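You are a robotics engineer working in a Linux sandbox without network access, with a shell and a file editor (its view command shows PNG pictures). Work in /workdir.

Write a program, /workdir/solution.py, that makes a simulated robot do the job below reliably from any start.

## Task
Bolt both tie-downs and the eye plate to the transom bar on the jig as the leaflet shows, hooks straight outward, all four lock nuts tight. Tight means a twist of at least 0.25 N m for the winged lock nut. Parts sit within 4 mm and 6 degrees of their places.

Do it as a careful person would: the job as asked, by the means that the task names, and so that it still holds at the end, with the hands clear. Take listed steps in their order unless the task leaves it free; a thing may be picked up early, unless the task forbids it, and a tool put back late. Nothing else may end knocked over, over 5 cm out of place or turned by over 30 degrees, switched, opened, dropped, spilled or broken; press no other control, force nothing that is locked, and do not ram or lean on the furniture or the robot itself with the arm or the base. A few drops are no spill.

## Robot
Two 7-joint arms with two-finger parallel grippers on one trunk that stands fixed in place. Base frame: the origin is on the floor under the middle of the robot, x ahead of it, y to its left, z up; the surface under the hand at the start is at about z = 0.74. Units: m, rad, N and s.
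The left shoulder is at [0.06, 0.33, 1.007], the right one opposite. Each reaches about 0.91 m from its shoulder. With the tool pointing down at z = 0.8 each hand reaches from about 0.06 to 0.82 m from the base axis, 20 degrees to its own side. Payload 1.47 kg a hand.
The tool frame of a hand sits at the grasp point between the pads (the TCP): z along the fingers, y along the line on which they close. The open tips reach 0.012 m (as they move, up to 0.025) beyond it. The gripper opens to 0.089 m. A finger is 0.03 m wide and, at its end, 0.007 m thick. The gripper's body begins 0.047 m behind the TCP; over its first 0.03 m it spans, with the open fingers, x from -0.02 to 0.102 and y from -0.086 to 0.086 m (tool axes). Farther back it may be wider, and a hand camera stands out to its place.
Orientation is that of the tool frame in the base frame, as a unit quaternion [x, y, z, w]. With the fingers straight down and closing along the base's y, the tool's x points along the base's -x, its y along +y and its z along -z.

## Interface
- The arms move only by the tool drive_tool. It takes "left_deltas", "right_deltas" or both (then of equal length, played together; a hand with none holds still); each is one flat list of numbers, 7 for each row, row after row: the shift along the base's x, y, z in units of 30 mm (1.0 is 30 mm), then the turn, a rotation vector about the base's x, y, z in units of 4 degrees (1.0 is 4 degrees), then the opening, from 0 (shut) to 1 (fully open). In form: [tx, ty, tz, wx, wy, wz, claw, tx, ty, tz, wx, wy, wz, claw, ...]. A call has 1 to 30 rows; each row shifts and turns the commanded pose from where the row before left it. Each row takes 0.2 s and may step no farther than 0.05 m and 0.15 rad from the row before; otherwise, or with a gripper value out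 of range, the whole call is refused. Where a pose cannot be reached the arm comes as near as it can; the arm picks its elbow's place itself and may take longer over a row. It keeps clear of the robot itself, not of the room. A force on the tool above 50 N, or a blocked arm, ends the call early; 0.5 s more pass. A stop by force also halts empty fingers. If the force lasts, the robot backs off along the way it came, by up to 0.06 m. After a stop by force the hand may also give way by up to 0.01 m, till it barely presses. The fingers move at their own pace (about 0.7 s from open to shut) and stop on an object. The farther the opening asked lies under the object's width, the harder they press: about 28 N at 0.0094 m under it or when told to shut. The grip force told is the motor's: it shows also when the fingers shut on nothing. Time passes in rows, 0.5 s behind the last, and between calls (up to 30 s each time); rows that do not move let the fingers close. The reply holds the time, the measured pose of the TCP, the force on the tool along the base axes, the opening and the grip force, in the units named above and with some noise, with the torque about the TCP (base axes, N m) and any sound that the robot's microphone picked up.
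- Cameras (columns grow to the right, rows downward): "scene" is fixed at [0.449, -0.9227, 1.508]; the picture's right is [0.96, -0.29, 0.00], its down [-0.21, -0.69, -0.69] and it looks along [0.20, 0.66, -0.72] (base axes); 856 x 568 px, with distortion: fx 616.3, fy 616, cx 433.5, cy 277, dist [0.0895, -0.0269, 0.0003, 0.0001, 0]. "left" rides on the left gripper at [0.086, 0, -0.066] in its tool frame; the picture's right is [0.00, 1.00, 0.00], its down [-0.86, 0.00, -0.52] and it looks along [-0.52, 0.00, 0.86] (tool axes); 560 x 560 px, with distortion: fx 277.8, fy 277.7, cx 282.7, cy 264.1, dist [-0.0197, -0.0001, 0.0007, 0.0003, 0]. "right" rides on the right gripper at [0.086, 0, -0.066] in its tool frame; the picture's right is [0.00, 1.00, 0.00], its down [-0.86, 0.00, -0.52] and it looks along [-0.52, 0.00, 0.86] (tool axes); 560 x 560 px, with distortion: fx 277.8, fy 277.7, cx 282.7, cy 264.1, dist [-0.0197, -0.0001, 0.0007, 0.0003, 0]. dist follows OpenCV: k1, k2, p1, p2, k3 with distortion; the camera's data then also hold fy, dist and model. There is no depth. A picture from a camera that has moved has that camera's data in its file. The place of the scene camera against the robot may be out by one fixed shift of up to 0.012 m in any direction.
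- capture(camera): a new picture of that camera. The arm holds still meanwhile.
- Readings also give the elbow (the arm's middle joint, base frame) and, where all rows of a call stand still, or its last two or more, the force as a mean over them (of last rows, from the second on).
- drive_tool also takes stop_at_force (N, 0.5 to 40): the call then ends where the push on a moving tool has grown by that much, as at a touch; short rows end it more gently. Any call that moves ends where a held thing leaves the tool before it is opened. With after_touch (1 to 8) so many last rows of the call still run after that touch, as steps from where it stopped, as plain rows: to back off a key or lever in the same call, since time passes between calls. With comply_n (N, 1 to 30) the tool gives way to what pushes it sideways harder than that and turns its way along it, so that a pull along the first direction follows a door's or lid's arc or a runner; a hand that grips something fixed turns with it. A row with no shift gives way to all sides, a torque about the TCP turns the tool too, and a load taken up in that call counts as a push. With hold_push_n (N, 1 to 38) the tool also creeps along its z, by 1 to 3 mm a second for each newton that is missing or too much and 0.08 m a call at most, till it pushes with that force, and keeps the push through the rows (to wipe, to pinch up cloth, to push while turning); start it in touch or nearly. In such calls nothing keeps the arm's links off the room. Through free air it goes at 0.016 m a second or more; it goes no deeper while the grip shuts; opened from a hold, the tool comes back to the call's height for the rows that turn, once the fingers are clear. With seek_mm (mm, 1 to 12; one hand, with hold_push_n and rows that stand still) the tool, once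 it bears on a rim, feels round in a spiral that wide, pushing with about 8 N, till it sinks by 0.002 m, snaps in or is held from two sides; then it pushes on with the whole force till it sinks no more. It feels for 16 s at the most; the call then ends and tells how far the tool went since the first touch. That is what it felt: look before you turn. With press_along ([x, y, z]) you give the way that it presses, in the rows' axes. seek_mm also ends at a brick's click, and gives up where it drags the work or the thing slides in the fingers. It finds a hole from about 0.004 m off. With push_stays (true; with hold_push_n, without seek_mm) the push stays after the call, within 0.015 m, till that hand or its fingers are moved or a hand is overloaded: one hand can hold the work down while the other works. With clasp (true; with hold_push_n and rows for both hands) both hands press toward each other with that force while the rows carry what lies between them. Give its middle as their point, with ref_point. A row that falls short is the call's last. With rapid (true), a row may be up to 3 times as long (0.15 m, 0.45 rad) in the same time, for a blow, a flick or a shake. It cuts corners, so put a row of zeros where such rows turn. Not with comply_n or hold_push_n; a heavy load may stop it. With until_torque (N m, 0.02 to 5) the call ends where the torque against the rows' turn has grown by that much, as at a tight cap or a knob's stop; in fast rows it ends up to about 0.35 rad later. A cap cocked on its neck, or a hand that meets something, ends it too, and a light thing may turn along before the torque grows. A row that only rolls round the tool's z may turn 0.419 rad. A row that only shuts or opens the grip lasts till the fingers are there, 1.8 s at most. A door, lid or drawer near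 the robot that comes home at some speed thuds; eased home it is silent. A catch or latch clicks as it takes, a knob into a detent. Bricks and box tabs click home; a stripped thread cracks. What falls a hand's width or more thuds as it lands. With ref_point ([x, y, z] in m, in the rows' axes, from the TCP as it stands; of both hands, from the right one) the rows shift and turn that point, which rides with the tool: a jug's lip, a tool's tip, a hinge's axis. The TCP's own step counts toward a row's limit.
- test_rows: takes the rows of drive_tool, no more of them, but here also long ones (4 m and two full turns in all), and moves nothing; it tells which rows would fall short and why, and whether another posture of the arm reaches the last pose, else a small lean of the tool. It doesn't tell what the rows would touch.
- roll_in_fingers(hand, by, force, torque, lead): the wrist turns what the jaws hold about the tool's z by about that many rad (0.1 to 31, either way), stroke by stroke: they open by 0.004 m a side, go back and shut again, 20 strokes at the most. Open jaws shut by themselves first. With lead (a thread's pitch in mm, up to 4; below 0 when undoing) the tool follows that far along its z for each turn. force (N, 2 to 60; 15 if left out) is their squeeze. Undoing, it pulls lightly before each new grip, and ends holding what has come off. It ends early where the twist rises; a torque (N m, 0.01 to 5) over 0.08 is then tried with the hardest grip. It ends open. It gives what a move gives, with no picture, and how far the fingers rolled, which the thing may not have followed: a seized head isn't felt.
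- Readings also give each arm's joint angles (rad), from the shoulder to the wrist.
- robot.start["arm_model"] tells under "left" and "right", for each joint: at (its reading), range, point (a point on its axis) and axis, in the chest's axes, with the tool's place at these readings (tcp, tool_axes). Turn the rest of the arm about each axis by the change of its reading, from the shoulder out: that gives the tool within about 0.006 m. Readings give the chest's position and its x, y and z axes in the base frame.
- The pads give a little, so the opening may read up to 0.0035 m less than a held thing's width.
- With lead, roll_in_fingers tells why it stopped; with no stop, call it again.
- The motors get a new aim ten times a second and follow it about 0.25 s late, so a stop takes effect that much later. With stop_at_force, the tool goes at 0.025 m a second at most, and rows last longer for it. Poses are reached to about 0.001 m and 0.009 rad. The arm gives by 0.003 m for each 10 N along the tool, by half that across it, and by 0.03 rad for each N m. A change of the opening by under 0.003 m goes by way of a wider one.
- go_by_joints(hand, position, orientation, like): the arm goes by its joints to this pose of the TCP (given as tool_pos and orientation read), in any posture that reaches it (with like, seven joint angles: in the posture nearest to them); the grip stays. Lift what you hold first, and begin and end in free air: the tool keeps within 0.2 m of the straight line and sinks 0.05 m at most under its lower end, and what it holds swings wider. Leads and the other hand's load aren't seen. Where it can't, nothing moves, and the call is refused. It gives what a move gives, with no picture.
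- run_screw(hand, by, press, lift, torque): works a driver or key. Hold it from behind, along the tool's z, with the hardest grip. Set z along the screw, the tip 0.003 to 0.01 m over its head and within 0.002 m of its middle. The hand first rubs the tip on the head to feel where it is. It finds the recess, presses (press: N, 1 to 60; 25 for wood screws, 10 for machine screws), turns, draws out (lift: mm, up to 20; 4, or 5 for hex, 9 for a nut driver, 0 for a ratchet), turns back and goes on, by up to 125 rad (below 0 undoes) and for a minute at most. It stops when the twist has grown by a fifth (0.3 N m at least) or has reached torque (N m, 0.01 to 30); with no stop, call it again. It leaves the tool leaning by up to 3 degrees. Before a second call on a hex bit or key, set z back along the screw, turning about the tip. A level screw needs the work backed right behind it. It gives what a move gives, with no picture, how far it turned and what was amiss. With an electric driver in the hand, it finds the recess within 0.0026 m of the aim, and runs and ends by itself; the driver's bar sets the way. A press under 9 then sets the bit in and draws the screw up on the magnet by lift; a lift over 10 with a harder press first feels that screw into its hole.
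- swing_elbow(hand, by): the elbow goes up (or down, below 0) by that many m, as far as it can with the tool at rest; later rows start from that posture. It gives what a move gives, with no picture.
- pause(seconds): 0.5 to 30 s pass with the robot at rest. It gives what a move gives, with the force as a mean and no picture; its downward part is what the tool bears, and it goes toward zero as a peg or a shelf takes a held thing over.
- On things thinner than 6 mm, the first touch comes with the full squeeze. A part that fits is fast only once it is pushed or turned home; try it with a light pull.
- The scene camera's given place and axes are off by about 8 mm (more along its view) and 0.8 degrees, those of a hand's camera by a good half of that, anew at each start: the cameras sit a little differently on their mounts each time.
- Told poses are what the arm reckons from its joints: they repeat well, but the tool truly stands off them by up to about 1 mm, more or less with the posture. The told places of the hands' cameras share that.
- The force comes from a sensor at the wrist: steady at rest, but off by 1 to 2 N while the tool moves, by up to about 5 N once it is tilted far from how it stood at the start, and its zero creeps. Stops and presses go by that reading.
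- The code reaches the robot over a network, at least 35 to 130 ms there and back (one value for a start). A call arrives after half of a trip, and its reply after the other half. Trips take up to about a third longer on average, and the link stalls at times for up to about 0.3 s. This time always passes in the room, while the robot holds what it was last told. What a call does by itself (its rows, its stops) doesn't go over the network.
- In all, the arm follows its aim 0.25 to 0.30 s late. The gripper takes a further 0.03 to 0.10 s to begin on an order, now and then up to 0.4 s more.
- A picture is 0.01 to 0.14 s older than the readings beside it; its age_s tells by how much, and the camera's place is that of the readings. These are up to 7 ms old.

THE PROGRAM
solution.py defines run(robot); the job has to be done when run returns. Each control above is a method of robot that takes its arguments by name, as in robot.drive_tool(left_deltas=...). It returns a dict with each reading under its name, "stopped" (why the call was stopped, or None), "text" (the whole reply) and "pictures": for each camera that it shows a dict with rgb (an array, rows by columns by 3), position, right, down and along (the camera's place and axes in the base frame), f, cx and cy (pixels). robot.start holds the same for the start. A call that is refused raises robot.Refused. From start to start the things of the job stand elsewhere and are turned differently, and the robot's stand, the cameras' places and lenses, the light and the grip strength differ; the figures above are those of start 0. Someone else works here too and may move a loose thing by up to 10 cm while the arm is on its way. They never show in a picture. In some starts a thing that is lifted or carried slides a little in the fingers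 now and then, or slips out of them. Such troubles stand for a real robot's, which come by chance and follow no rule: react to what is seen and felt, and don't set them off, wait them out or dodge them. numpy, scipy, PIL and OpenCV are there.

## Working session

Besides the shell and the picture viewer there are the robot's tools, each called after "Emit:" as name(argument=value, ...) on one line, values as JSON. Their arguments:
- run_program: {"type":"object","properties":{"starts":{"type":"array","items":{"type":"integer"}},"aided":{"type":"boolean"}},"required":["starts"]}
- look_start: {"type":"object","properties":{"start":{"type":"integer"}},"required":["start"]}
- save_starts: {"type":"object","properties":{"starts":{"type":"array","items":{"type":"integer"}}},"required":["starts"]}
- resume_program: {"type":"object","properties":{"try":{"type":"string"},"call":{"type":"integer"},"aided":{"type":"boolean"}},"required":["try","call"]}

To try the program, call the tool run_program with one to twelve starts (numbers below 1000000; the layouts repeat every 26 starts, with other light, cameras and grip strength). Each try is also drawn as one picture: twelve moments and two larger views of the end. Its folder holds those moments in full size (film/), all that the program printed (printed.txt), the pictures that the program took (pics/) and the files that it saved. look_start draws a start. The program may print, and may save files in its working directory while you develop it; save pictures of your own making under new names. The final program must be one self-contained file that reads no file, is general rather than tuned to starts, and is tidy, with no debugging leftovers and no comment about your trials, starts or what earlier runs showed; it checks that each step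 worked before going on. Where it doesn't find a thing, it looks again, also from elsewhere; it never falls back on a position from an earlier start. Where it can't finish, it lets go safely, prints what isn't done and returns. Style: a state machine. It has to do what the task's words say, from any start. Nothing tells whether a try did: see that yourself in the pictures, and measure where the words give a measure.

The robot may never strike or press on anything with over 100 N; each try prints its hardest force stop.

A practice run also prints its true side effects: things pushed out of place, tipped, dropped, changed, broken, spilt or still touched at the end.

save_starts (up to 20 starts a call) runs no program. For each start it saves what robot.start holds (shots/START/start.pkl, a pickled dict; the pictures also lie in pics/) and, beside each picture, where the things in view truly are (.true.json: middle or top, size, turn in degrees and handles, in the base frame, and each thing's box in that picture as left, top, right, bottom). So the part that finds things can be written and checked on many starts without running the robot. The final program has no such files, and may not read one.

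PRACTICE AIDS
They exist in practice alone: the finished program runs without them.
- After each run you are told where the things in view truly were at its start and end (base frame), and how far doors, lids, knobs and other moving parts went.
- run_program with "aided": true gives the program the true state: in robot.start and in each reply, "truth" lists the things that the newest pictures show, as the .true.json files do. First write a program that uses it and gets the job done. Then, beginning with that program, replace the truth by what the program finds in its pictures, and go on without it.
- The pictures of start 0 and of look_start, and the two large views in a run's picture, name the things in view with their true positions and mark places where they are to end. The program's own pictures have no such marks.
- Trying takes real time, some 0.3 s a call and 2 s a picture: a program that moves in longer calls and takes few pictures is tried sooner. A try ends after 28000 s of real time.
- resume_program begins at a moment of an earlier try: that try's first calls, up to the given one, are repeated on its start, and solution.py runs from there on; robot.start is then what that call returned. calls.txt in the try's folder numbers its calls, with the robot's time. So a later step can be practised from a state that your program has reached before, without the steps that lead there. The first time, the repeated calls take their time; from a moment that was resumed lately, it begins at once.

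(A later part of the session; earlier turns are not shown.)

View /workdir/view/a.png

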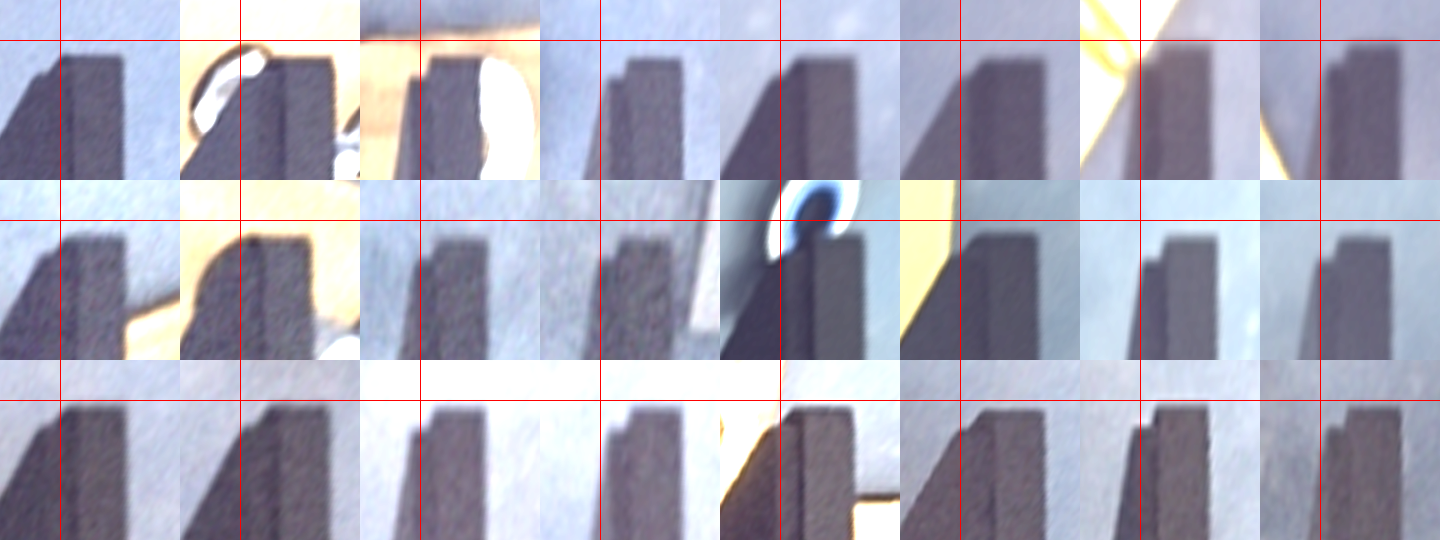

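Emit:
run_program(starts=[0,2,3,5,6,7,8,9,10,11,12,13])

```text
start 0: the program ran to its end; ended at 61 s after 34 calls; force stops 0; side effects: none; picture: runs/008_start0/film.png
truly, at the start (base frame, m): short hex bolt middle [0.574, 0.068, 0.777], turned -88.0 degrees; wide backing washer middle [0.567, 0.323, 0.76], turned -96.0 degrees; small gold washer middle [0.56, -0.134, 0.76], turned -86.0 degrees; short hex bolt middle [0.575, 0.026, 0.777], turned -88.0 degrees; wide backing washer middle [0.562, 0.273, 0.76], turned -96.0 degrees; small gold washer middle [0.563, -0.177, 0.76], turned -86.0 degrees; short hex bolt middle [0.576, -0.016, 0.777], turned -88.0 degrees; wide backing washer middle [0.557, 0.224, 0.76], turned -96.0 degrees; small gold washer middle [0.567, -0.22, 0.76], turned -86.0 degrees; short hex bolt middle [0.577, -0.058, 0.777], turned -88.0 degrees; wide backing washer middle [0.552, 0.174, 0.76], turned -96.0 degrees; small gold washer middle [0.57, -0.263, 0.76], turned -86.0 degrees; transom bar middle [0.806, -0.095, 0.759], turned -90.0 degrees; gold eye plate middle [0.831, -0.463, 0.761], turned 62.0 degrees; retractable tie-down middle [0.701, 0.31, 0.771], turned 71.0 degrees; retractable tie-down middle [0.81, -0.614, 0.771], turned -18.0 degrees
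truly, at the end (base frame, m): short hex bolt middle [0.574, 0.068, 0.777], turned -88.0 degrees; wide backing washer middle [0.567, 0.323, 0.76], turned -96.0 degrees; small gold washer middle [0.56, -0.134, 0.76], turned -86.0 degrees; short hex bolt middle [0.575, 0.026, 0.777], turned -88.0 degrees; wide backing washer middle [0.562, 0.273, 0.76], turned -96.0 degrees; small gold washer middle [0.563, -0.177, 0.76], turned -86.0 degrees; short hex bolt middle [0.576, -0.016, 0.777], turned -88.0 degrees; wide backing washer middle [0.557, 0.224, 0.76], turned -96.0 degrees; small gold washer middle [0.567, -0.22, 0.76], turned -86.0 degrees; short hex bolt middle [0.577, -0.058, 0.777], turned -88.0 degrees; wide backing washer middle [0.552, 0.174, 0.76], turned -96.0 degrees; small gold washer middle [0.57, -0.263, 0.76], turned -86.0 degrees; transom bar middle [0.806, -0.095, 0.759], turned -90.0 degrees; gold eye plate middle [0.831, -0.463, 0.761], turned 62.0 degrees; retractable tie-down middle [0.701, 0.31, 0.771], turned 71.0 degrees; retractable tie-down middle [0.81, -0.614, 0.771], turned -18.0 degrees
real 96 sim 60.9 18:36:45

start 2: the program ran to its end; ended at 60 s after 34 calls; force stops 0; side effects: none; picture: runs/008_start2/film.png
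truly, at the start (base frame, m): short hex bolt middle [0.549, 0.092, 0.777], turned -81.0 degrees; wide backing washer middle [0.564, 0.365, 0.76], turned -104.0 degrees; small gold washer middle [0.584, -0.103, 0.76], turned -81.0 degrees; short hex bolt middle [0.555, 0.05, 0.777], turned -81.0 degrees; wide backing washer middle [0.552, 0.316, 0.76], turned -104.0 degrees; small gold washer middle [0.59, -0.146, 0.76], turned -81.0 degrees; short hex bolt middle [0.561, 0.009, 0.777], turned -81.0 degrees; wide backing washer middle [0.54, 0.268, 0.76], turned -104.0 degrees; small gold washer middle [0.597, -0.188, 0.76], turned -81.0 degrees; short hex bolt middle [0.568, -0.033, 0.777], turned -81.0 degrees; wide backing washer middle [0.527, 0.219, 0.76], turned -104.0 degrees; small gold washer middle [0.603, -0.231, 0.76], turned -81.0 degrees; transom bar middle [0.842, 0.002, 0.759], turned 98.0 degrees; gold eye plate middle [0.87, -0.43, 0.761], turned -109.0 degrees; retractable tie-down middle [0.719, 0.389, 0.771], turned 85.0 degrees; retractable tie-down middle [0.75, -0.518, 0.771], turned -84.0 degrees
truly, at the end (base frame, m): short hex bolt middle [0.549, 0.092, 0.777], turned -81.0 degrees; short hex bolt middle [0.555, 0.05, 0.777], turned -81.0 degrees; wide backing washer middle [0.552, 0.316, 0.76], turned -104.0 degrees; small gold washer middle [0.59, -0.146, 0.76], turned -81.0 degrees; short hex bolt middle [0.561, 0.009, 0.777], turned -81.0 degrees; wide backing washer middle [0.54, 0.268, 0.76], turned -104.0 degrees; small gold washer middle [0.597, -0.188, 0.76], turned -81.0 degrees; short hex bolt middle [0.568, -0.033, 0.777], turned -81.0 degrees; wide backing washer middle [0.527, 0.219, 0.76], turned -104.0 degrees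; small gold washer middle [0.603, -0.231, 0.76], turned -81.0 degrees; transom bar middle [0.842, 0.002, 0.759], turned 98.0 degrees; gold eye plate middle [0.87, -0.43, 0.761], turned -109.0 degrees; retractable tie-down middle [0.719, 0.389, 0.771], turned 85.0 degrees; retractable tie-down middle [0.75, -0.518, 0.771], turned -84.0 degrees; winged lock nut middle [0.533, -0.356, 0.751], turned 119.0 degrees; winged lock nut middle [0.6, -0.31, 0.751], turned -99.0 degrees
real 86 sim 60.4 18:37:51

start 3: the program ran to its end; ended at 60 s after 34 calls; force stops 0; side effects: none; picture: runs/008_start3/film.png
truly, at the start (base frame, m): short hex bolt middle [0.569, 0.058, 0.777], turned -88.0 degrees; wide backing washer middle [0.673, 0.279, 0.76], turned -94.0 degrees; small gold washer middle [0.603, -0.184, 0.76], turned -85.0 degrees; short hex bolt middle [0.571, 0.016, 0.777], turned -88.0 degrees; wide backing washer middle [0.67, 0.229, 0.76], turned -94.0 degrees; small gold washer middle [0.606, -0.227, 0.76], turned -85.0 degrees; short hex bolt middle [0.573, -0.026, 0.777], turned -88.0 degrees; wide backing washer middle [0.666, 0.179, 0.76], turned -94.0 degrees; small gold washer middle [0.61, -0.269, 0.76], turned -85.0 degrees; short hex bolt middle [0.575, -0.068, 0.777], turned -88.0 degrees; wide backing washer middle [0.663, 0.129, 0.76], turned -94.0 degrees; small gold washer middle [0.613, -0.312, 0.76], turned -85.0 degrees; transom bar middle [0.864, -0.192, 0.759], turned -90.0 degrees; gold eye plate middle [0.758, -0.378, 0.761], turned 125.0 degrees; retractable tie-down middle [0.79, 0.3, 0.771], turned 98.0 degrees; retractable tie-down middle [0.761, -0.516, 0.771], turned 180.0 degrees
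truly, at the end (base frame, m): short hex bolt middle [0.569, 0.058, 0.777], turned -88.0 degrees; wide backing washer middle [0.673, 0.279, 0.76], turned -94.0 degrees; small gold washer middle [0.603, -0.184, 0.76], turned -85.0 degrees; short hex bolt middle [0.571, 0.016, 0.777], turned -88.0 degrees; wide backing washer middle [0.67, 0.229, 0.76], turned -94.0 degrees; small gold washer middle [0.606, -0.227, 0.76], turned -85.0 degrees; short hex bolt middle [0.573, -0.026, 0.777], turned -88.0 degrees; wide backing washer middle [0.666, 0.179, 0.76], turned -94.0 degrees; small gold washer middle [0.61, -0.269, 0.76], turned -85.0 degrees; short hex bolt middle [0.575, -0.068, 0.777], turned -88.0 degrees; wide backing washer middle [0.663, 0.129, 0.76], turned -94.0 degrees; small gold washer middle [0.613, -0.312, 0.76], turned -85.0 degrees; transom bar middle [0.864, -0.192, 0.759], turned -90.0 degrees; gold eye plate middle [0.758, -0.378, 0.761], turned 125.0 degrees; retractable tie-down middle [0.79, 0.3, 0.771], turned 98.0 degrees; retractable tie-down middle [0.761, -0.516, 0.771], turned 180.0 degrees
real 84 sim 59.9 18:37:49

start 5: the program ran to its end; ended at 61 s after 34 calls; force stops 0; side effects: none; picture: runs/008_start5/film.png
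truly, at the start (base frame, m): short hex bolt middle [0.574, 0.02, 0.777], turned -100.0 degrees; wide backing washer middle [0.634, 0.242, 0.76], turned -109.0 degrees; small gold washer middle [0.555, -0.223, 0.76], turned -89.0 degrees; short hex bolt middle [0.567, -0.022, 0.777], turned -100.0 degrees; wide backing washer middle [0.618, 0.195, 0.76], turned -109.0 degrees; small gold washer middle [0.556, -0.266, 0.76], turned -89.0 degrees; short hex bolt middle [0.559, -0.063, 0.777], turned -100.0 degrees; wide backing washer middle [0.601, 0.148, 0.76], turned -109.0 degrees; small gold washer middle [0.557, -0.309, 0.76], turned -89.0 degrees; short hex bolt middle [0.551, -0.104, 0.777], turned -100.0 degrees; wide backing washer middle [0.585, 0.101, 0.76], turned -109.0 degrees; small gold washer middle [0.557, -0.352, 0.76], turned -89.0 degrees; transom bar middle [0.813, -0.163, 0.759], turned 89.0 degrees; gold eye plate middle [0.768, -0.483, 0.761], turned 4.0 degrees; retractable tie-down middle [0.763, 0.25, 0.771], turned -57.0 degrees; retractable tie-down middle [0.766, -0.559, 0.771], turned 4.0 degrees
truly, at the end (base frame, m): short hex bolt middle [0.574, 0.02, 0.777], turned -100.0 degrees; wide backing washer middle [0.634, 0.242, 0.76], turned -109.0 degrees; small gold washer middle [0.555, -0.223, 0.76], turned -89.0 degrees; short hex bolt middle [0.567, -0.022, 0.777], turned -100.0 degrees; wide backing washer middle [0.618, 0.195, 0.76], turned -109.0 degrees; small gold washer middle [0.556, -0.266, 0.76], turned -89.0 degrees; short hex bolt middle [0.559, -0.063, 0.777], turned -100.0 degrees; wide backing washer middle [0.601, 0.148, 0.76], turned -109.0 degrees; small gold washer middle [0.557, -0.309, 0.76], turned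 -89.0 degrees; short hex bolt middle [0.551, -0.104, 0.777], turned -100.0 degrees; wide backing washer middle [0.585, 0.101, 0.76], turned -109.0 degrees; small gold washer middle [0.557, -0.352, 0.76], turned -89.0 degrees; transom bar middle [0.813, -0.163, 0.759], turned 89.0 degrees; gold eye plate middle [0.768, -0.483, 0.761], turned 4.0 degrees; retractable tie-down middle [0.763, 0.25, 0.771], turned -57.0 degrees; retractable tie-down middle [0.766, -0.559, 0.771], turned 4.0 degrees
real 95 sim 60.5 18:36:43

start 6: the program ran to its end; ended at 62 s after 34 calls; force stops 0; side effects: none; picture: runs/008_start6/film.png
truly, at the start (base frame, m): short hex bolt middle [0.552, 0.127, 0.777], turned -96.0 degrees; wide backing washer middle [0.569, 0.364, 0.76], turned -81.0 degrees; small gold washer middle [0.55, -0.062, 0.76], turned -86.0 degrees; short hex bolt middle [0.547, 0.085, 0.777], turned -96.0 degrees; wide backing washer middle [0.577, 0.315, 0.76], turned -81.0 degrees; small gold washer middle [0.554, -0.105, 0.76], turned -86.0 degrees; short hex bolt middle [0.543, 0.044, 0.777], turned -96.0 degrees; wide backing washer middle [0.585, 0.265, 0.76], turned -81.0 degrees; small gold washer middle [0.557, -0.148, 0.76], turned -86.0 degrees; short hex bolt middle [0.539, 0.002, 0.777], turned -96.0 degrees; wide backing washer middle [0.592, 0.216, 0.76], turned -81.0 degrees; small gold washer middle [0.56, -0.191, 0.76], turned -86.0 degrees; transom bar middle [0.818, 0.092, 0.759], turned 82.0 degrees; gold eye plate middle [0.623, -0.076, 0.761], turned 94.0 degrees; retractable tie-down middle [0.684, 0.312, 0.771], turned 80.0 degrees; retractable tie-down middle [0.736, -0.47, 0.771], turned -17.0 degrees
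truly, at the end (base frame, m): short hex bolt middle [0.552, 0.127, 0.777], turned -96.0 degrees; small gold washer middle [0.55, -0.062, 0.76], turned -86.0 degrees; short hex bolt middle [0.547, 0.085, 0.777], turned -96.0 degrees; wide backing washer middle [0.577, 0.315, 0.76], turned -81.0 degrees; short hex bolt middle [0.543, 0.044, 0.777], turned -96.0 degrees; wide backing washer middle [0.585, 0.265, 0.76], turned -81.0 degrees; small gold washer middle [0.557, -0.148, 0.76], turned -86.0 degrees; short hex bolt middle [0.539, 0.002, 0.777], turned -96.0 degrees; wide backing washer middle [0.592, 0.216, 0.76], turned -81.0 degrees; small gold washer middle [0.56, -0.191, 0.76], turned -86.0 degrees; transom bar middle [0.818, 0.092, 0.759], turned 82.0 degrees; gold eye plate middle [0.623, -0.076, 0.761], turned 94.0 degrees; retractable tie-down middle [0.684, 0.312, 0.771], turned 80.0 degrees; retractable tie-down middle [0.736, -0.47, 0.771], turned -17.0 degrees; winged lock nut middle [0.566, -0.26, 0.751], turned -38.0 degrees; winged lock nut middle [0.708, -0.345, 0.751], turned 121.0 degrees
real 97 sim 61.7 18:36:45

start 7: the program ran to its end; ended at 60 s after 34 calls; force stops 0; side effects: none; picture: runs/008_start7/film.png
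truly, at the start (base frame, m): short hex bolt middle [0.585, 0.111, 0.777], turned -111.0 degrees; wide backing washer middle [0.604, 0.399, 0.76], turned -104.0 degrees; small gold washer middle [0.572, -0.144, 0.76], turned -92.0 degrees; short hex bolt middle [0.57, 0.072, 0.777], turned -111.0 degrees; wide backing washer middle [0.592, 0.351, 0.76], turned -104.0 degrees; small gold washer middle [0.57, -0.187, 0.76], turned -92.0 degrees; short hex bolt middle [0.555, 0.033, 0.777], turned -111.0 degrees; wide backing washer middle [0.58, 0.302, 0.76], turned -104.0 degrees; small gold washer middle [0.569, -0.23, 0.76], turned -92.0 degrees; short hex bolt middle [0.539, -0.006, 0.777], turned -111.0 degrees; wide backing washer middle [0.568, 0.254, 0.76], turned -104.0 degrees; small gold washer middle [0.567, -0.273, 0.76], turned -92.0 degrees; transom bar middle [0.8, -0.063, 0.759], turned -99.0 degrees; gold eye plate middle [0.744, -0.375, 0.761], turned -6.0 degrees; retractable tie-down middle [0.709, 0.363, 0.771], turned 101.0 degrees; retractable tie-down middle [0.805, -0.476, 0.771], turned 9.0 degrees
truly, at the end (base frame, m): short hex bolt middle [0.585, 0.111, 0.777], turned -111.0 degrees; wide backing washer middle [0.604, 0.399, 0.76], turned -104.0 degrees; small gold washer middle [0.572, -0.144, 0.76], turned -92.0 degrees; short hex bolt middle [0.57, 0.072, 0.777], turned -111.0 degrees; wide backing washer middle [0.592, 0.351, 0.76], turned -104.0 degrees; small gold washer middle [0.57, -0.187, 0.76], turned -92.0 degrees; short hex bolt middle [0.555, 0.033, 0.777], turned -111.0 degrees; wide backing washer middle [0.58, 0.302, 0.76], turned -104.0 degrees; small gold washer middle [0.569, -0.23, 0.76], turned -92.0 degrees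; short hex bolt middle [0.539, -0.006, 0.777], turned -111.0 degrees; wide backing washer middle [0.568, 0.254, 0.76], turned -104.0 degrees; small gold washer middle [0.567, -0.273, 0.76], turned -92.0 degrees; transom bar middle [0.8, -0.063, 0.759], turned -99.0 degrees; gold eye plate middle [0.744, -0.375, 0.761], turned -6.0 degrees; retractable tie-down middle [0.709, 0.363, 0.771], turned 101.0 degrees; retractable tie-down middle [0.805, -0.476, 0.771], turned 9.0 degrees
real 91 sim 60.0 18:37:10

start 8: the program ran to its end; ended at 63 s after 34 calls; force stops 0; side effects: none; picture: runs/008_start8/film.png
truly, at the start (base frame, m): short hex bolt middle [0.533, 0.038, 0.777], turned -67.0 degrees; wide backing washer middle [0.567, 0.346, 0.76], turned -89.0 degrees; small gold washer middle [0.547, -0.175, 0.76], turned -78.0 degrees; short hex bolt middle [0.549, -0.001, 0.777], turned -67.0 degrees; wide backing washer middle [0.568, 0.296, 0.76], turned -89.0 degrees; small gold washer middle [0.556, -0.217, 0.76], turned -78.0 degrees; short hex bolt middle [0.566, -0.04, 0.777], turned -67.0 degrees; wide backing washer middle [0.569, 0.246, 0.76], turned -89.0 degrees; small gold washer middle [0.565, -0.259, 0.76], turned -78.0 degrees; short hex bolt middle [0.582, -0.078, 0.777], turned -67.0 degrees; wide backing washer middle [0.569, 0.196, 0.76], turned -89.0 degrees; small gold washer middle [0.575, -0.301, 0.76], turned -78.0 degrees; transom bar middle [0.812, -0.058, 0.759], turned -91.0 degrees; gold eye plate middle [0.728, -0.624, 0.761], turned -9.0 degrees; retractable tie-down middle [0.645, 0.246, 0.771], turned -87.0 degrees; retractable tie-down middle [0.785, -0.489, 0.771], turned 7.0 degrees
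truly, at the end (base frame, m): short hex bolt middle [0.533, 0.038, 0.777], turned -67.0 degrees; wide backing washer middle [0.567, 0.346, 0.76], turned -89.0 degrees; small gold washer middle [0.547, -0.175, 0.76], turned -78.0 degrees; short hex bolt middle [0.549, -0.001, 0.777], turned -67.0 degrees; wide backing washer middle [0.568, 0.296, 0.76], turned -89.0 degrees; small gold washer middle [0.556, -0.217, 0.76], turned -78.0 degrees; short hex bolt middle [0.566, -0.04, 0.777], turned -67.0 degrees; wide backing washer middle [0.569, 0.246, 0.76], turned -89.0 degrees; small gold washer middle [0.565, -0.259, 0.76], turned -78.0 degrees; short hex bolt middle [0.582, -0.078, 0.777], turned -67.0 degrees; small gold washer middle [0.575, -0.301, 0.76], turned -78.0 degrees; transom bar middle [0.812, -0.058, 0.759], turned -91.0 degrees; gold eye plate middle [0.728, -0.624, 0.761], turned -9.0 degrees; retractable tie-down middle [0.645, 0.246, 0.771], turned -87.0 degrees; retractable tie-down middle [0.785, -0.489, 0.771], turned 7.0 degrees; winged lock nut middle [0.593, -0.362, 0.751], turned -5.0 degrees
real 89 sim 62.9 18:37:51

start 9: the program ran to its end; ended at 62 s after 34 calls; force stops 0; side effects: none; picture: runs/008_start9/film.png
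truly, at the start (base frame, m): short hex bolt middle [0.541, 0.112, 0.777], turned -97.0 degrees; wide backing washer middle [0.609, 0.394, 0.76], turned -81.0 degrees; small gold washer middle [0.577, -0.104, 0.76], turned -85.0 degrees; short hex bolt middle [0.536, 0.07, 0.777], turned -97.0 degrees; wide backing washer middle [0.617, 0.345, 0.76], turned -81.0 degrees; small gold washer middle [0.581, -0.147, 0.76], turned -85.0 degrees; short hex bolt middle [0.531, 0.028, 0.777], turned -97.0 degrees; wide backing washer middle [0.625, 0.295, 0.76], turned -81.0 degrees; small gold washer middle [0.584, -0.19, 0.76], turned -85.0 degrees; short hex bolt middle [0.526, -0.013, 0.777], turned -97.0 degrees; wide backing washer middle [0.633, 0.246, 0.76], turned -81.0 degrees; small gold washer middle [0.588, -0.233, 0.76], turned -85.0 degrees; transom bar middle [0.825, -0.061, 0.759], turned -86.0 degrees; gold eye plate middle [0.56, -0.339, 0.761], turned -66.0 degrees; retractable tie-down middle [0.798, 0.34, 0.771], turned -113.0 degrees; retractable tie-down middle [0.792, -0.385, 0.771], turned -8.0 degrees
truly, at the end (base frame, m): short hex bolt middle [0.541, 0.112, 0.777], turned -97.0 degrees; wide backing washer middle [0.609, 0.394, 0.76], turned -81.0 degrees; small gold washer middle [0.577, -0.104, 0.76], turned -85.0 degrees; short hex bolt middle [0.536, 0.07, 0.777], turned -97.0 degrees; wide backing washer middle [0.617, 0.345, 0.76], turned -81.0 degrees; small gold washer middle [0.581, -0.147, 0.76], turned -85.0 degrees; short hex bolt middle [0.531, 0.028, 0.777], turned -97.0 degrees; wide backing washer middle [0.625, 0.295, 0.76], turned -81.0 degrees; small gold washer middle [0.584, -0.19, 0.76], turned -85.0 degrees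; short hex bolt middle [0.526, -0.013, 0.777], turned -97.0 degrees; wide backing washer middle [0.633, 0.246, 0.76], turned -81.0 degrees; small gold washer middle [0.588, -0.233, 0.76], turned -85.0 degrees; transom bar middle [0.825, -0.061, 0.759], turned -86.0 degrees; gold eye plate middle [0.56, -0.339, 0.761], turned -66.0 degrees; retractable tie-down middle [0.798, 0.34, 0.771], turned -113.0 degrees; retractable tie-down middle [0.792, -0.385, 0.771], turned -8.0 degrees
real 88 sim 62.0 18:37:44

start 10: the program ran to its end; ended at 61 s after 34 calls; force stops 0; side effects: none; picture: runs/008_start10/film.png
truly, at the start (base frame, m): short hex bolt middle [0.586, 0.042, 0.777], turned -86.0 degrees; wide backing washer middle [0.59, 0.278, 0.76], turned -82.0 degrees; small gold washer middle [0.572, -0.198, 0.76], turned -100.0 degrees; short hex bolt middle [0.588, 0.0, 0.777], turned -86.0 degrees; wide backing washer middle [0.597, 0.228, 0.76], turned -82.0 degrees; small gold washer middle [0.565, -0.24, 0.76], turned -100.0 degrees; short hex bolt middle [0.591, -0.042, 0.777], turned -86.0 degrees; wide backing washer middle [0.603, 0.179, 0.76], turned -82.0 degrees; small gold washer middle [0.557, -0.283, 0.76], turned -100.0 degrees; short hex bolt middle [0.594, -0.084, 0.777], turned -86.0 degrees; wide backing washer middle [0.61, 0.129, 0.76], turned -82.0 degrees; small gold washer middle [0.549, -0.325, 0.76], turned -100.0 degrees; transom bar middle [0.786, -0.192, 0.759], turned -92.0 degrees; gold eye plate middle [0.865, -0.191, 0.761], turned -86.0 degrees; retractable tie-down middle [0.827, 0.227, 0.771], turned -11.0 degrees; retractable tie-down middle [0.712, -0.566, 0.771], turned -135.0 degrees
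truly, at the end (base frame, m): short hex bolt middle [0.586, 0.042, 0.777], turned -86.0 degrees; wide backing washer middle [0.59, 0.278, 0.76], turned -82.0 degrees; small gold washer middle [0.572, -0.198, 0.76], turned -100.0 degrees; short hex bolt middle [0.588, 0.0, 0.777], turned -86.0 degrees; wide backing washer middle [0.597, 0.228, 0.76], turned -82.0 degrees; small gold washer middle [0.565, -0.24, 0.76], turned -100.0 degrees; short hex bolt middle [0.591, -0.042, 0.777], turned -86.0 degrees; wide backing washer middle [0.603, 0.179, 0.76], turned -82.0 degrees; small gold washer middle [0.557, -0.283, 0.76], turned -100.0 degrees; short hex bolt middle [0.594, -0.084, 0.777], turned -86.0 degrees; wide backing washer middle [0.61, 0.129, 0.76], turned -82.0 degrees; small gold washer middle [0.549, -0.325, 0.76], turned -100.0 degrees; transom bar middle [0.786, -0.192, 0.759], turned -92.0 degrees; gold eye plate middle [0.865, -0.191, 0.761], turned -86.0 degrees; retractable tie-down middle [0.827, 0.227, 0.771], turned -11.0 degrees; retractable tie-down middle [0.712, -0.566, 0.771], turned -135.0 degrees
real 97 sim 61.4 18:37:23

start 11: the program ran to its end; ended at 62 s after 34 calls; force stops 0; side effects: none; picture: runs/008_start11/film.png
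truly, at the start (base frame, m): short hex bolt middle [0.559, 0.112, 0.777], turned -87.0 degrees; wide backing washer middle [0.544, 0.363, 0.76], turned -86.0 degrees; small gold washer middle [0.582, -0.183, 0.76], turned -65.0 degrees; short hex bolt middle [0.561, 0.07, 0.777], turned -87.0 degrees; wide backing washer middle [0.547, 0.313, 0.76], turned -86.0 degrees; small gold washer middle [0.6, -0.222, 0.76], turned -65.0 degrees; short hex bolt middle [0.563, 0.028, 0.777], turned -87.0 degrees; wide backing washer middle [0.551, 0.263, 0.76], turned -86.0 degrees; small gold washer middle [0.618, -0.261, 0.76], turned -65.0 degrees; short hex bolt middle [0.565, -0.014, 0.777], turned -87.0 degrees; wide backing washer middle [0.555, 0.213, 0.76], turned -86.0 degrees; small gold washer middle [0.636, -0.3, 0.76], turned -65.0 degrees; transom bar middle [0.838, -0.033, 0.759], turned -88.0 degrees; gold eye plate middle [0.796, -0.386, 0.761], turned -179.0 degrees; retractable tie-down middle [0.67, 0.393, 0.771], turned -104.0 degrees; retractable tie-down middle [0.786, -0.53, 0.771], turned 21.0 degrees
truly, at the end (base frame, m): short hex bolt middle [0.559, 0.112, 0.777], turned -87.0 degrees; wide backing washer middle [0.544, 0.363, 0.76], turned -86.0 degrees; small gold washer middle [0.582, -0.183, 0.76], turned -65.0 degrees; short hex bolt middle [0.561, 0.07, 0.777], turned -87.0 degrees; wide backing washer middle [0.547, 0.313, 0.76], turned -86.0 degrees; small gold washer middle [0.6, -0.222, 0.76], turned -65.0 degrees; short hex bolt middle [0.563, 0.028, 0.777], turned -87.0 degrees; wide backing washer middle [0.551, 0.263, 0.76], turned -86.0 degrees; small gold washer middle [0.618, -0.261, 0.76], turned -65.0 degrees; short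 hex bolt middle [0.565, -0.014, 0.777], turned -87.0 degrees; wide backing washer middle [0.555, 0.213, 0.76], turned -86.0 degrees; small gold washer middle [0.636, -0.3, 0.76], turned -65.0 degrees; transom bar middle [0.838, -0.033, 0.759], turned -88.0 degrees; gold eye plate middle [0.796, -0.386, 0.761], turned -179.0 degrees; retractable tie-down middle [0.67, 0.393, 0.771], turned -104.0 degrees; retractable tie-down middle [0.786, -0.53, 0.771], turned 21.0 degrees
real 94 sim 61.6 18:37:18

start 12: the program ran to its end; ended at 62 s after 34 calls; force stops 0; side effects: none; picture: runs/008_start12/film.png
truly, at the start (base frame, m): short hex bolt middle [0.534, 0.218, 0.777], turned -94.0 degrees; wide backing washer middle [0.684, 0.43, 0.76], turned -109.0 degrees; small gold washer middle [0.561, 0.002, 0.76], turned -89.0 degrees; short hex bolt middle [0.531, 0.176, 0.777], turned -94.0 degrees; wide backing washer middle [0.668, 0.383, 0.76], turned -109.0 degrees; small gold washer middle [0.562, -0.041, 0.76], turned -89.0 degrees; short hex bolt middle [0.527, 0.135, 0.777], turned -94.0 degrees; wide backing washer middle [0.652, 0.336, 0.76], turned -109.0 degrees; small gold washer middle [0.562, -0.084, 0.76], turned -89.0 degrees; short hex bolt middle [0.524, 0.093, 0.777], turned -94.0 degrees; wide backing washer middle [0.636, 0.288, 0.76], turned -109.0 degrees; small gold washer middle [0.563, -0.127, 0.76], turned -89.0 degrees; transom bar middle [0.855, 0.079, 0.759], turned -91.0 degrees; gold eye plate middle [0.626, -0.398, 0.761], turned 152.0 degrees; retractable tie-down middle [0.861, 0.445, 0.771], turned 10.0 degrees; retractable tie-down middle [0.824, -0.279, 0.771], turned -2.0 degrees
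truly, at the end (base frame, m): short hex bolt middle [0.534, 0.218, 0.777], turned -94.0 degrees; wide backing washer middle [0.684, 0.43, 0.76], turned -109.0 degrees; small gold washer middle [0.561, 0.002, 0.76], turned -89.0 degrees; short hex bolt middle [0.531, 0.176, 0.777], turned -94.0 degrees; wide backing washer middle [0.668, 0.383, 0.76], turned -109.0 degrees; small gold washer middle [0.562, -0.041, 0.76], turned -89.0 degrees; short hex bolt middle [0.527, 0.135, 0.777], turned -94.0 degrees; wide backing washer middle [0.652, 0.336, 0.76], turned -109.0 degrees; small gold washer middle [0.562, -0.084, 0.76], turned -89.0 degrees; short hex bolt middle [0.524, 0.093, 0.777], turned -94.0 degrees; wide backing washer middle [0.636, 0.288, 0.76], turned -109.0 degrees; small gold washer middle [0.563, -0.127, 0.76], turned -89.0 degrees; transom bar middle [0.855, 0.079, 0.759], turned -91.0 degrees; gold eye plate middle [0.626, -0.398, 0.761], turned 152.0 degrees; retractable tie-down middle [0.861, 0.445, 0.771], turned 10.0 degrees; retractable tie-down middle [0.824, -0.279, 0.771], turned -2.0 degrees
real 93 sim 61.8 18:36:39

start 13: the program ran to its end; ended at 60 s after 34 calls; force stops 0; side effects: none; picture: runs/008_start13/film.png
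truly, at the start (base frame, m): short hex bolt middle [0.621, 0.122, 0.777], turned -72.0 degrees; wide backing washer middle [0.683, 0.348, 0.76], turned -102.0 degrees; small gold washer middle [0.648, -0.136, 0.76], turned -96.0 degrees; short hex bolt middle [0.634, 0.082, 0.777], turned -72.0 degrees; wide backing washer middle [0.673, 0.299, 0.76], turned -102.0 degrees; small gold washer middle [0.643, -0.178, 0.76], turned -96.0 degrees; short hex bolt middle [0.646, 0.042, 0.777], turned -72.0 degrees; wide backing washer middle [0.663, 0.25, 0.76], turned -102.0 degrees; small gold washer middle [0.639, -0.221, 0.76], turned -96.0 degrees; short hex bolt middle [0.659, 0.002, 0.777], turned -72.0 degrees; wide backing washer middle [0.652, 0.201, 0.76], turned -102.0 degrees; small gold washer middle [0.634, -0.264, 0.76], turned -96.0 degrees; transom bar middle [0.839, -0.036, 0.759], turned -77.0 degrees; gold eye plate middle [0.586, -0.464, 0.761], turned 64.0 degrees; retractable tie-down middle [0.774, 0.39, 0.771], turned -96.0 degrees; retractable tie-down middle [0.812, -0.456, 0.771], turned -34.0 degrees
truly, at the end (base frame, m): short hex bolt middle [0.621, 0.122, 0.777], turned -72.0 degrees; wide backing washer middle [0.683, 0.348, 0.76], turned -102.0 degrees; small gold washer middle [0.648, -0.136, 0.76], turned -96.0 degrees; short hex bolt middle [0.634, 0.082, 0.777], turned -72.0 degrees; wide backing washer middle [0.673, 0.299, 0.76], turned -102.0 degrees; small gold washer middle [0.643, -0.178, 0.76], turned -96.0 degrees; short hex bolt middle [0.646, 0.042, 0.777], turned -72.0 degrees; wide backing washer middle [0.663, 0.25, 0.76], turned -102.0 degrees; small gold washer middle [0.639, -0.221, 0.76], turned -96.0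 degrees; short hex bolt middle [0.659, 0.002, 0.777], turned -72.0 degrees; wide backing washer middle [0.652, 0.201, 0.76], turned -102.0 degrees; small gold washer middle [0.634, -0.264, 0.76], turned -96.0 degrees; transom bar middle [0.839, -0.036, 0.759], turned -77.0 degrees; gold eye plate middle [0.586, -0.464, 0.761], turned 64.0 degrees; retractable tie-down middle [0.774, 0.39, 0.771], turned -96.0 degrees; retractable tie-down middle [0.812, -0.456, 0.771], turned -34.0 degrees
real 95 sim 59.5 18:37:22
```

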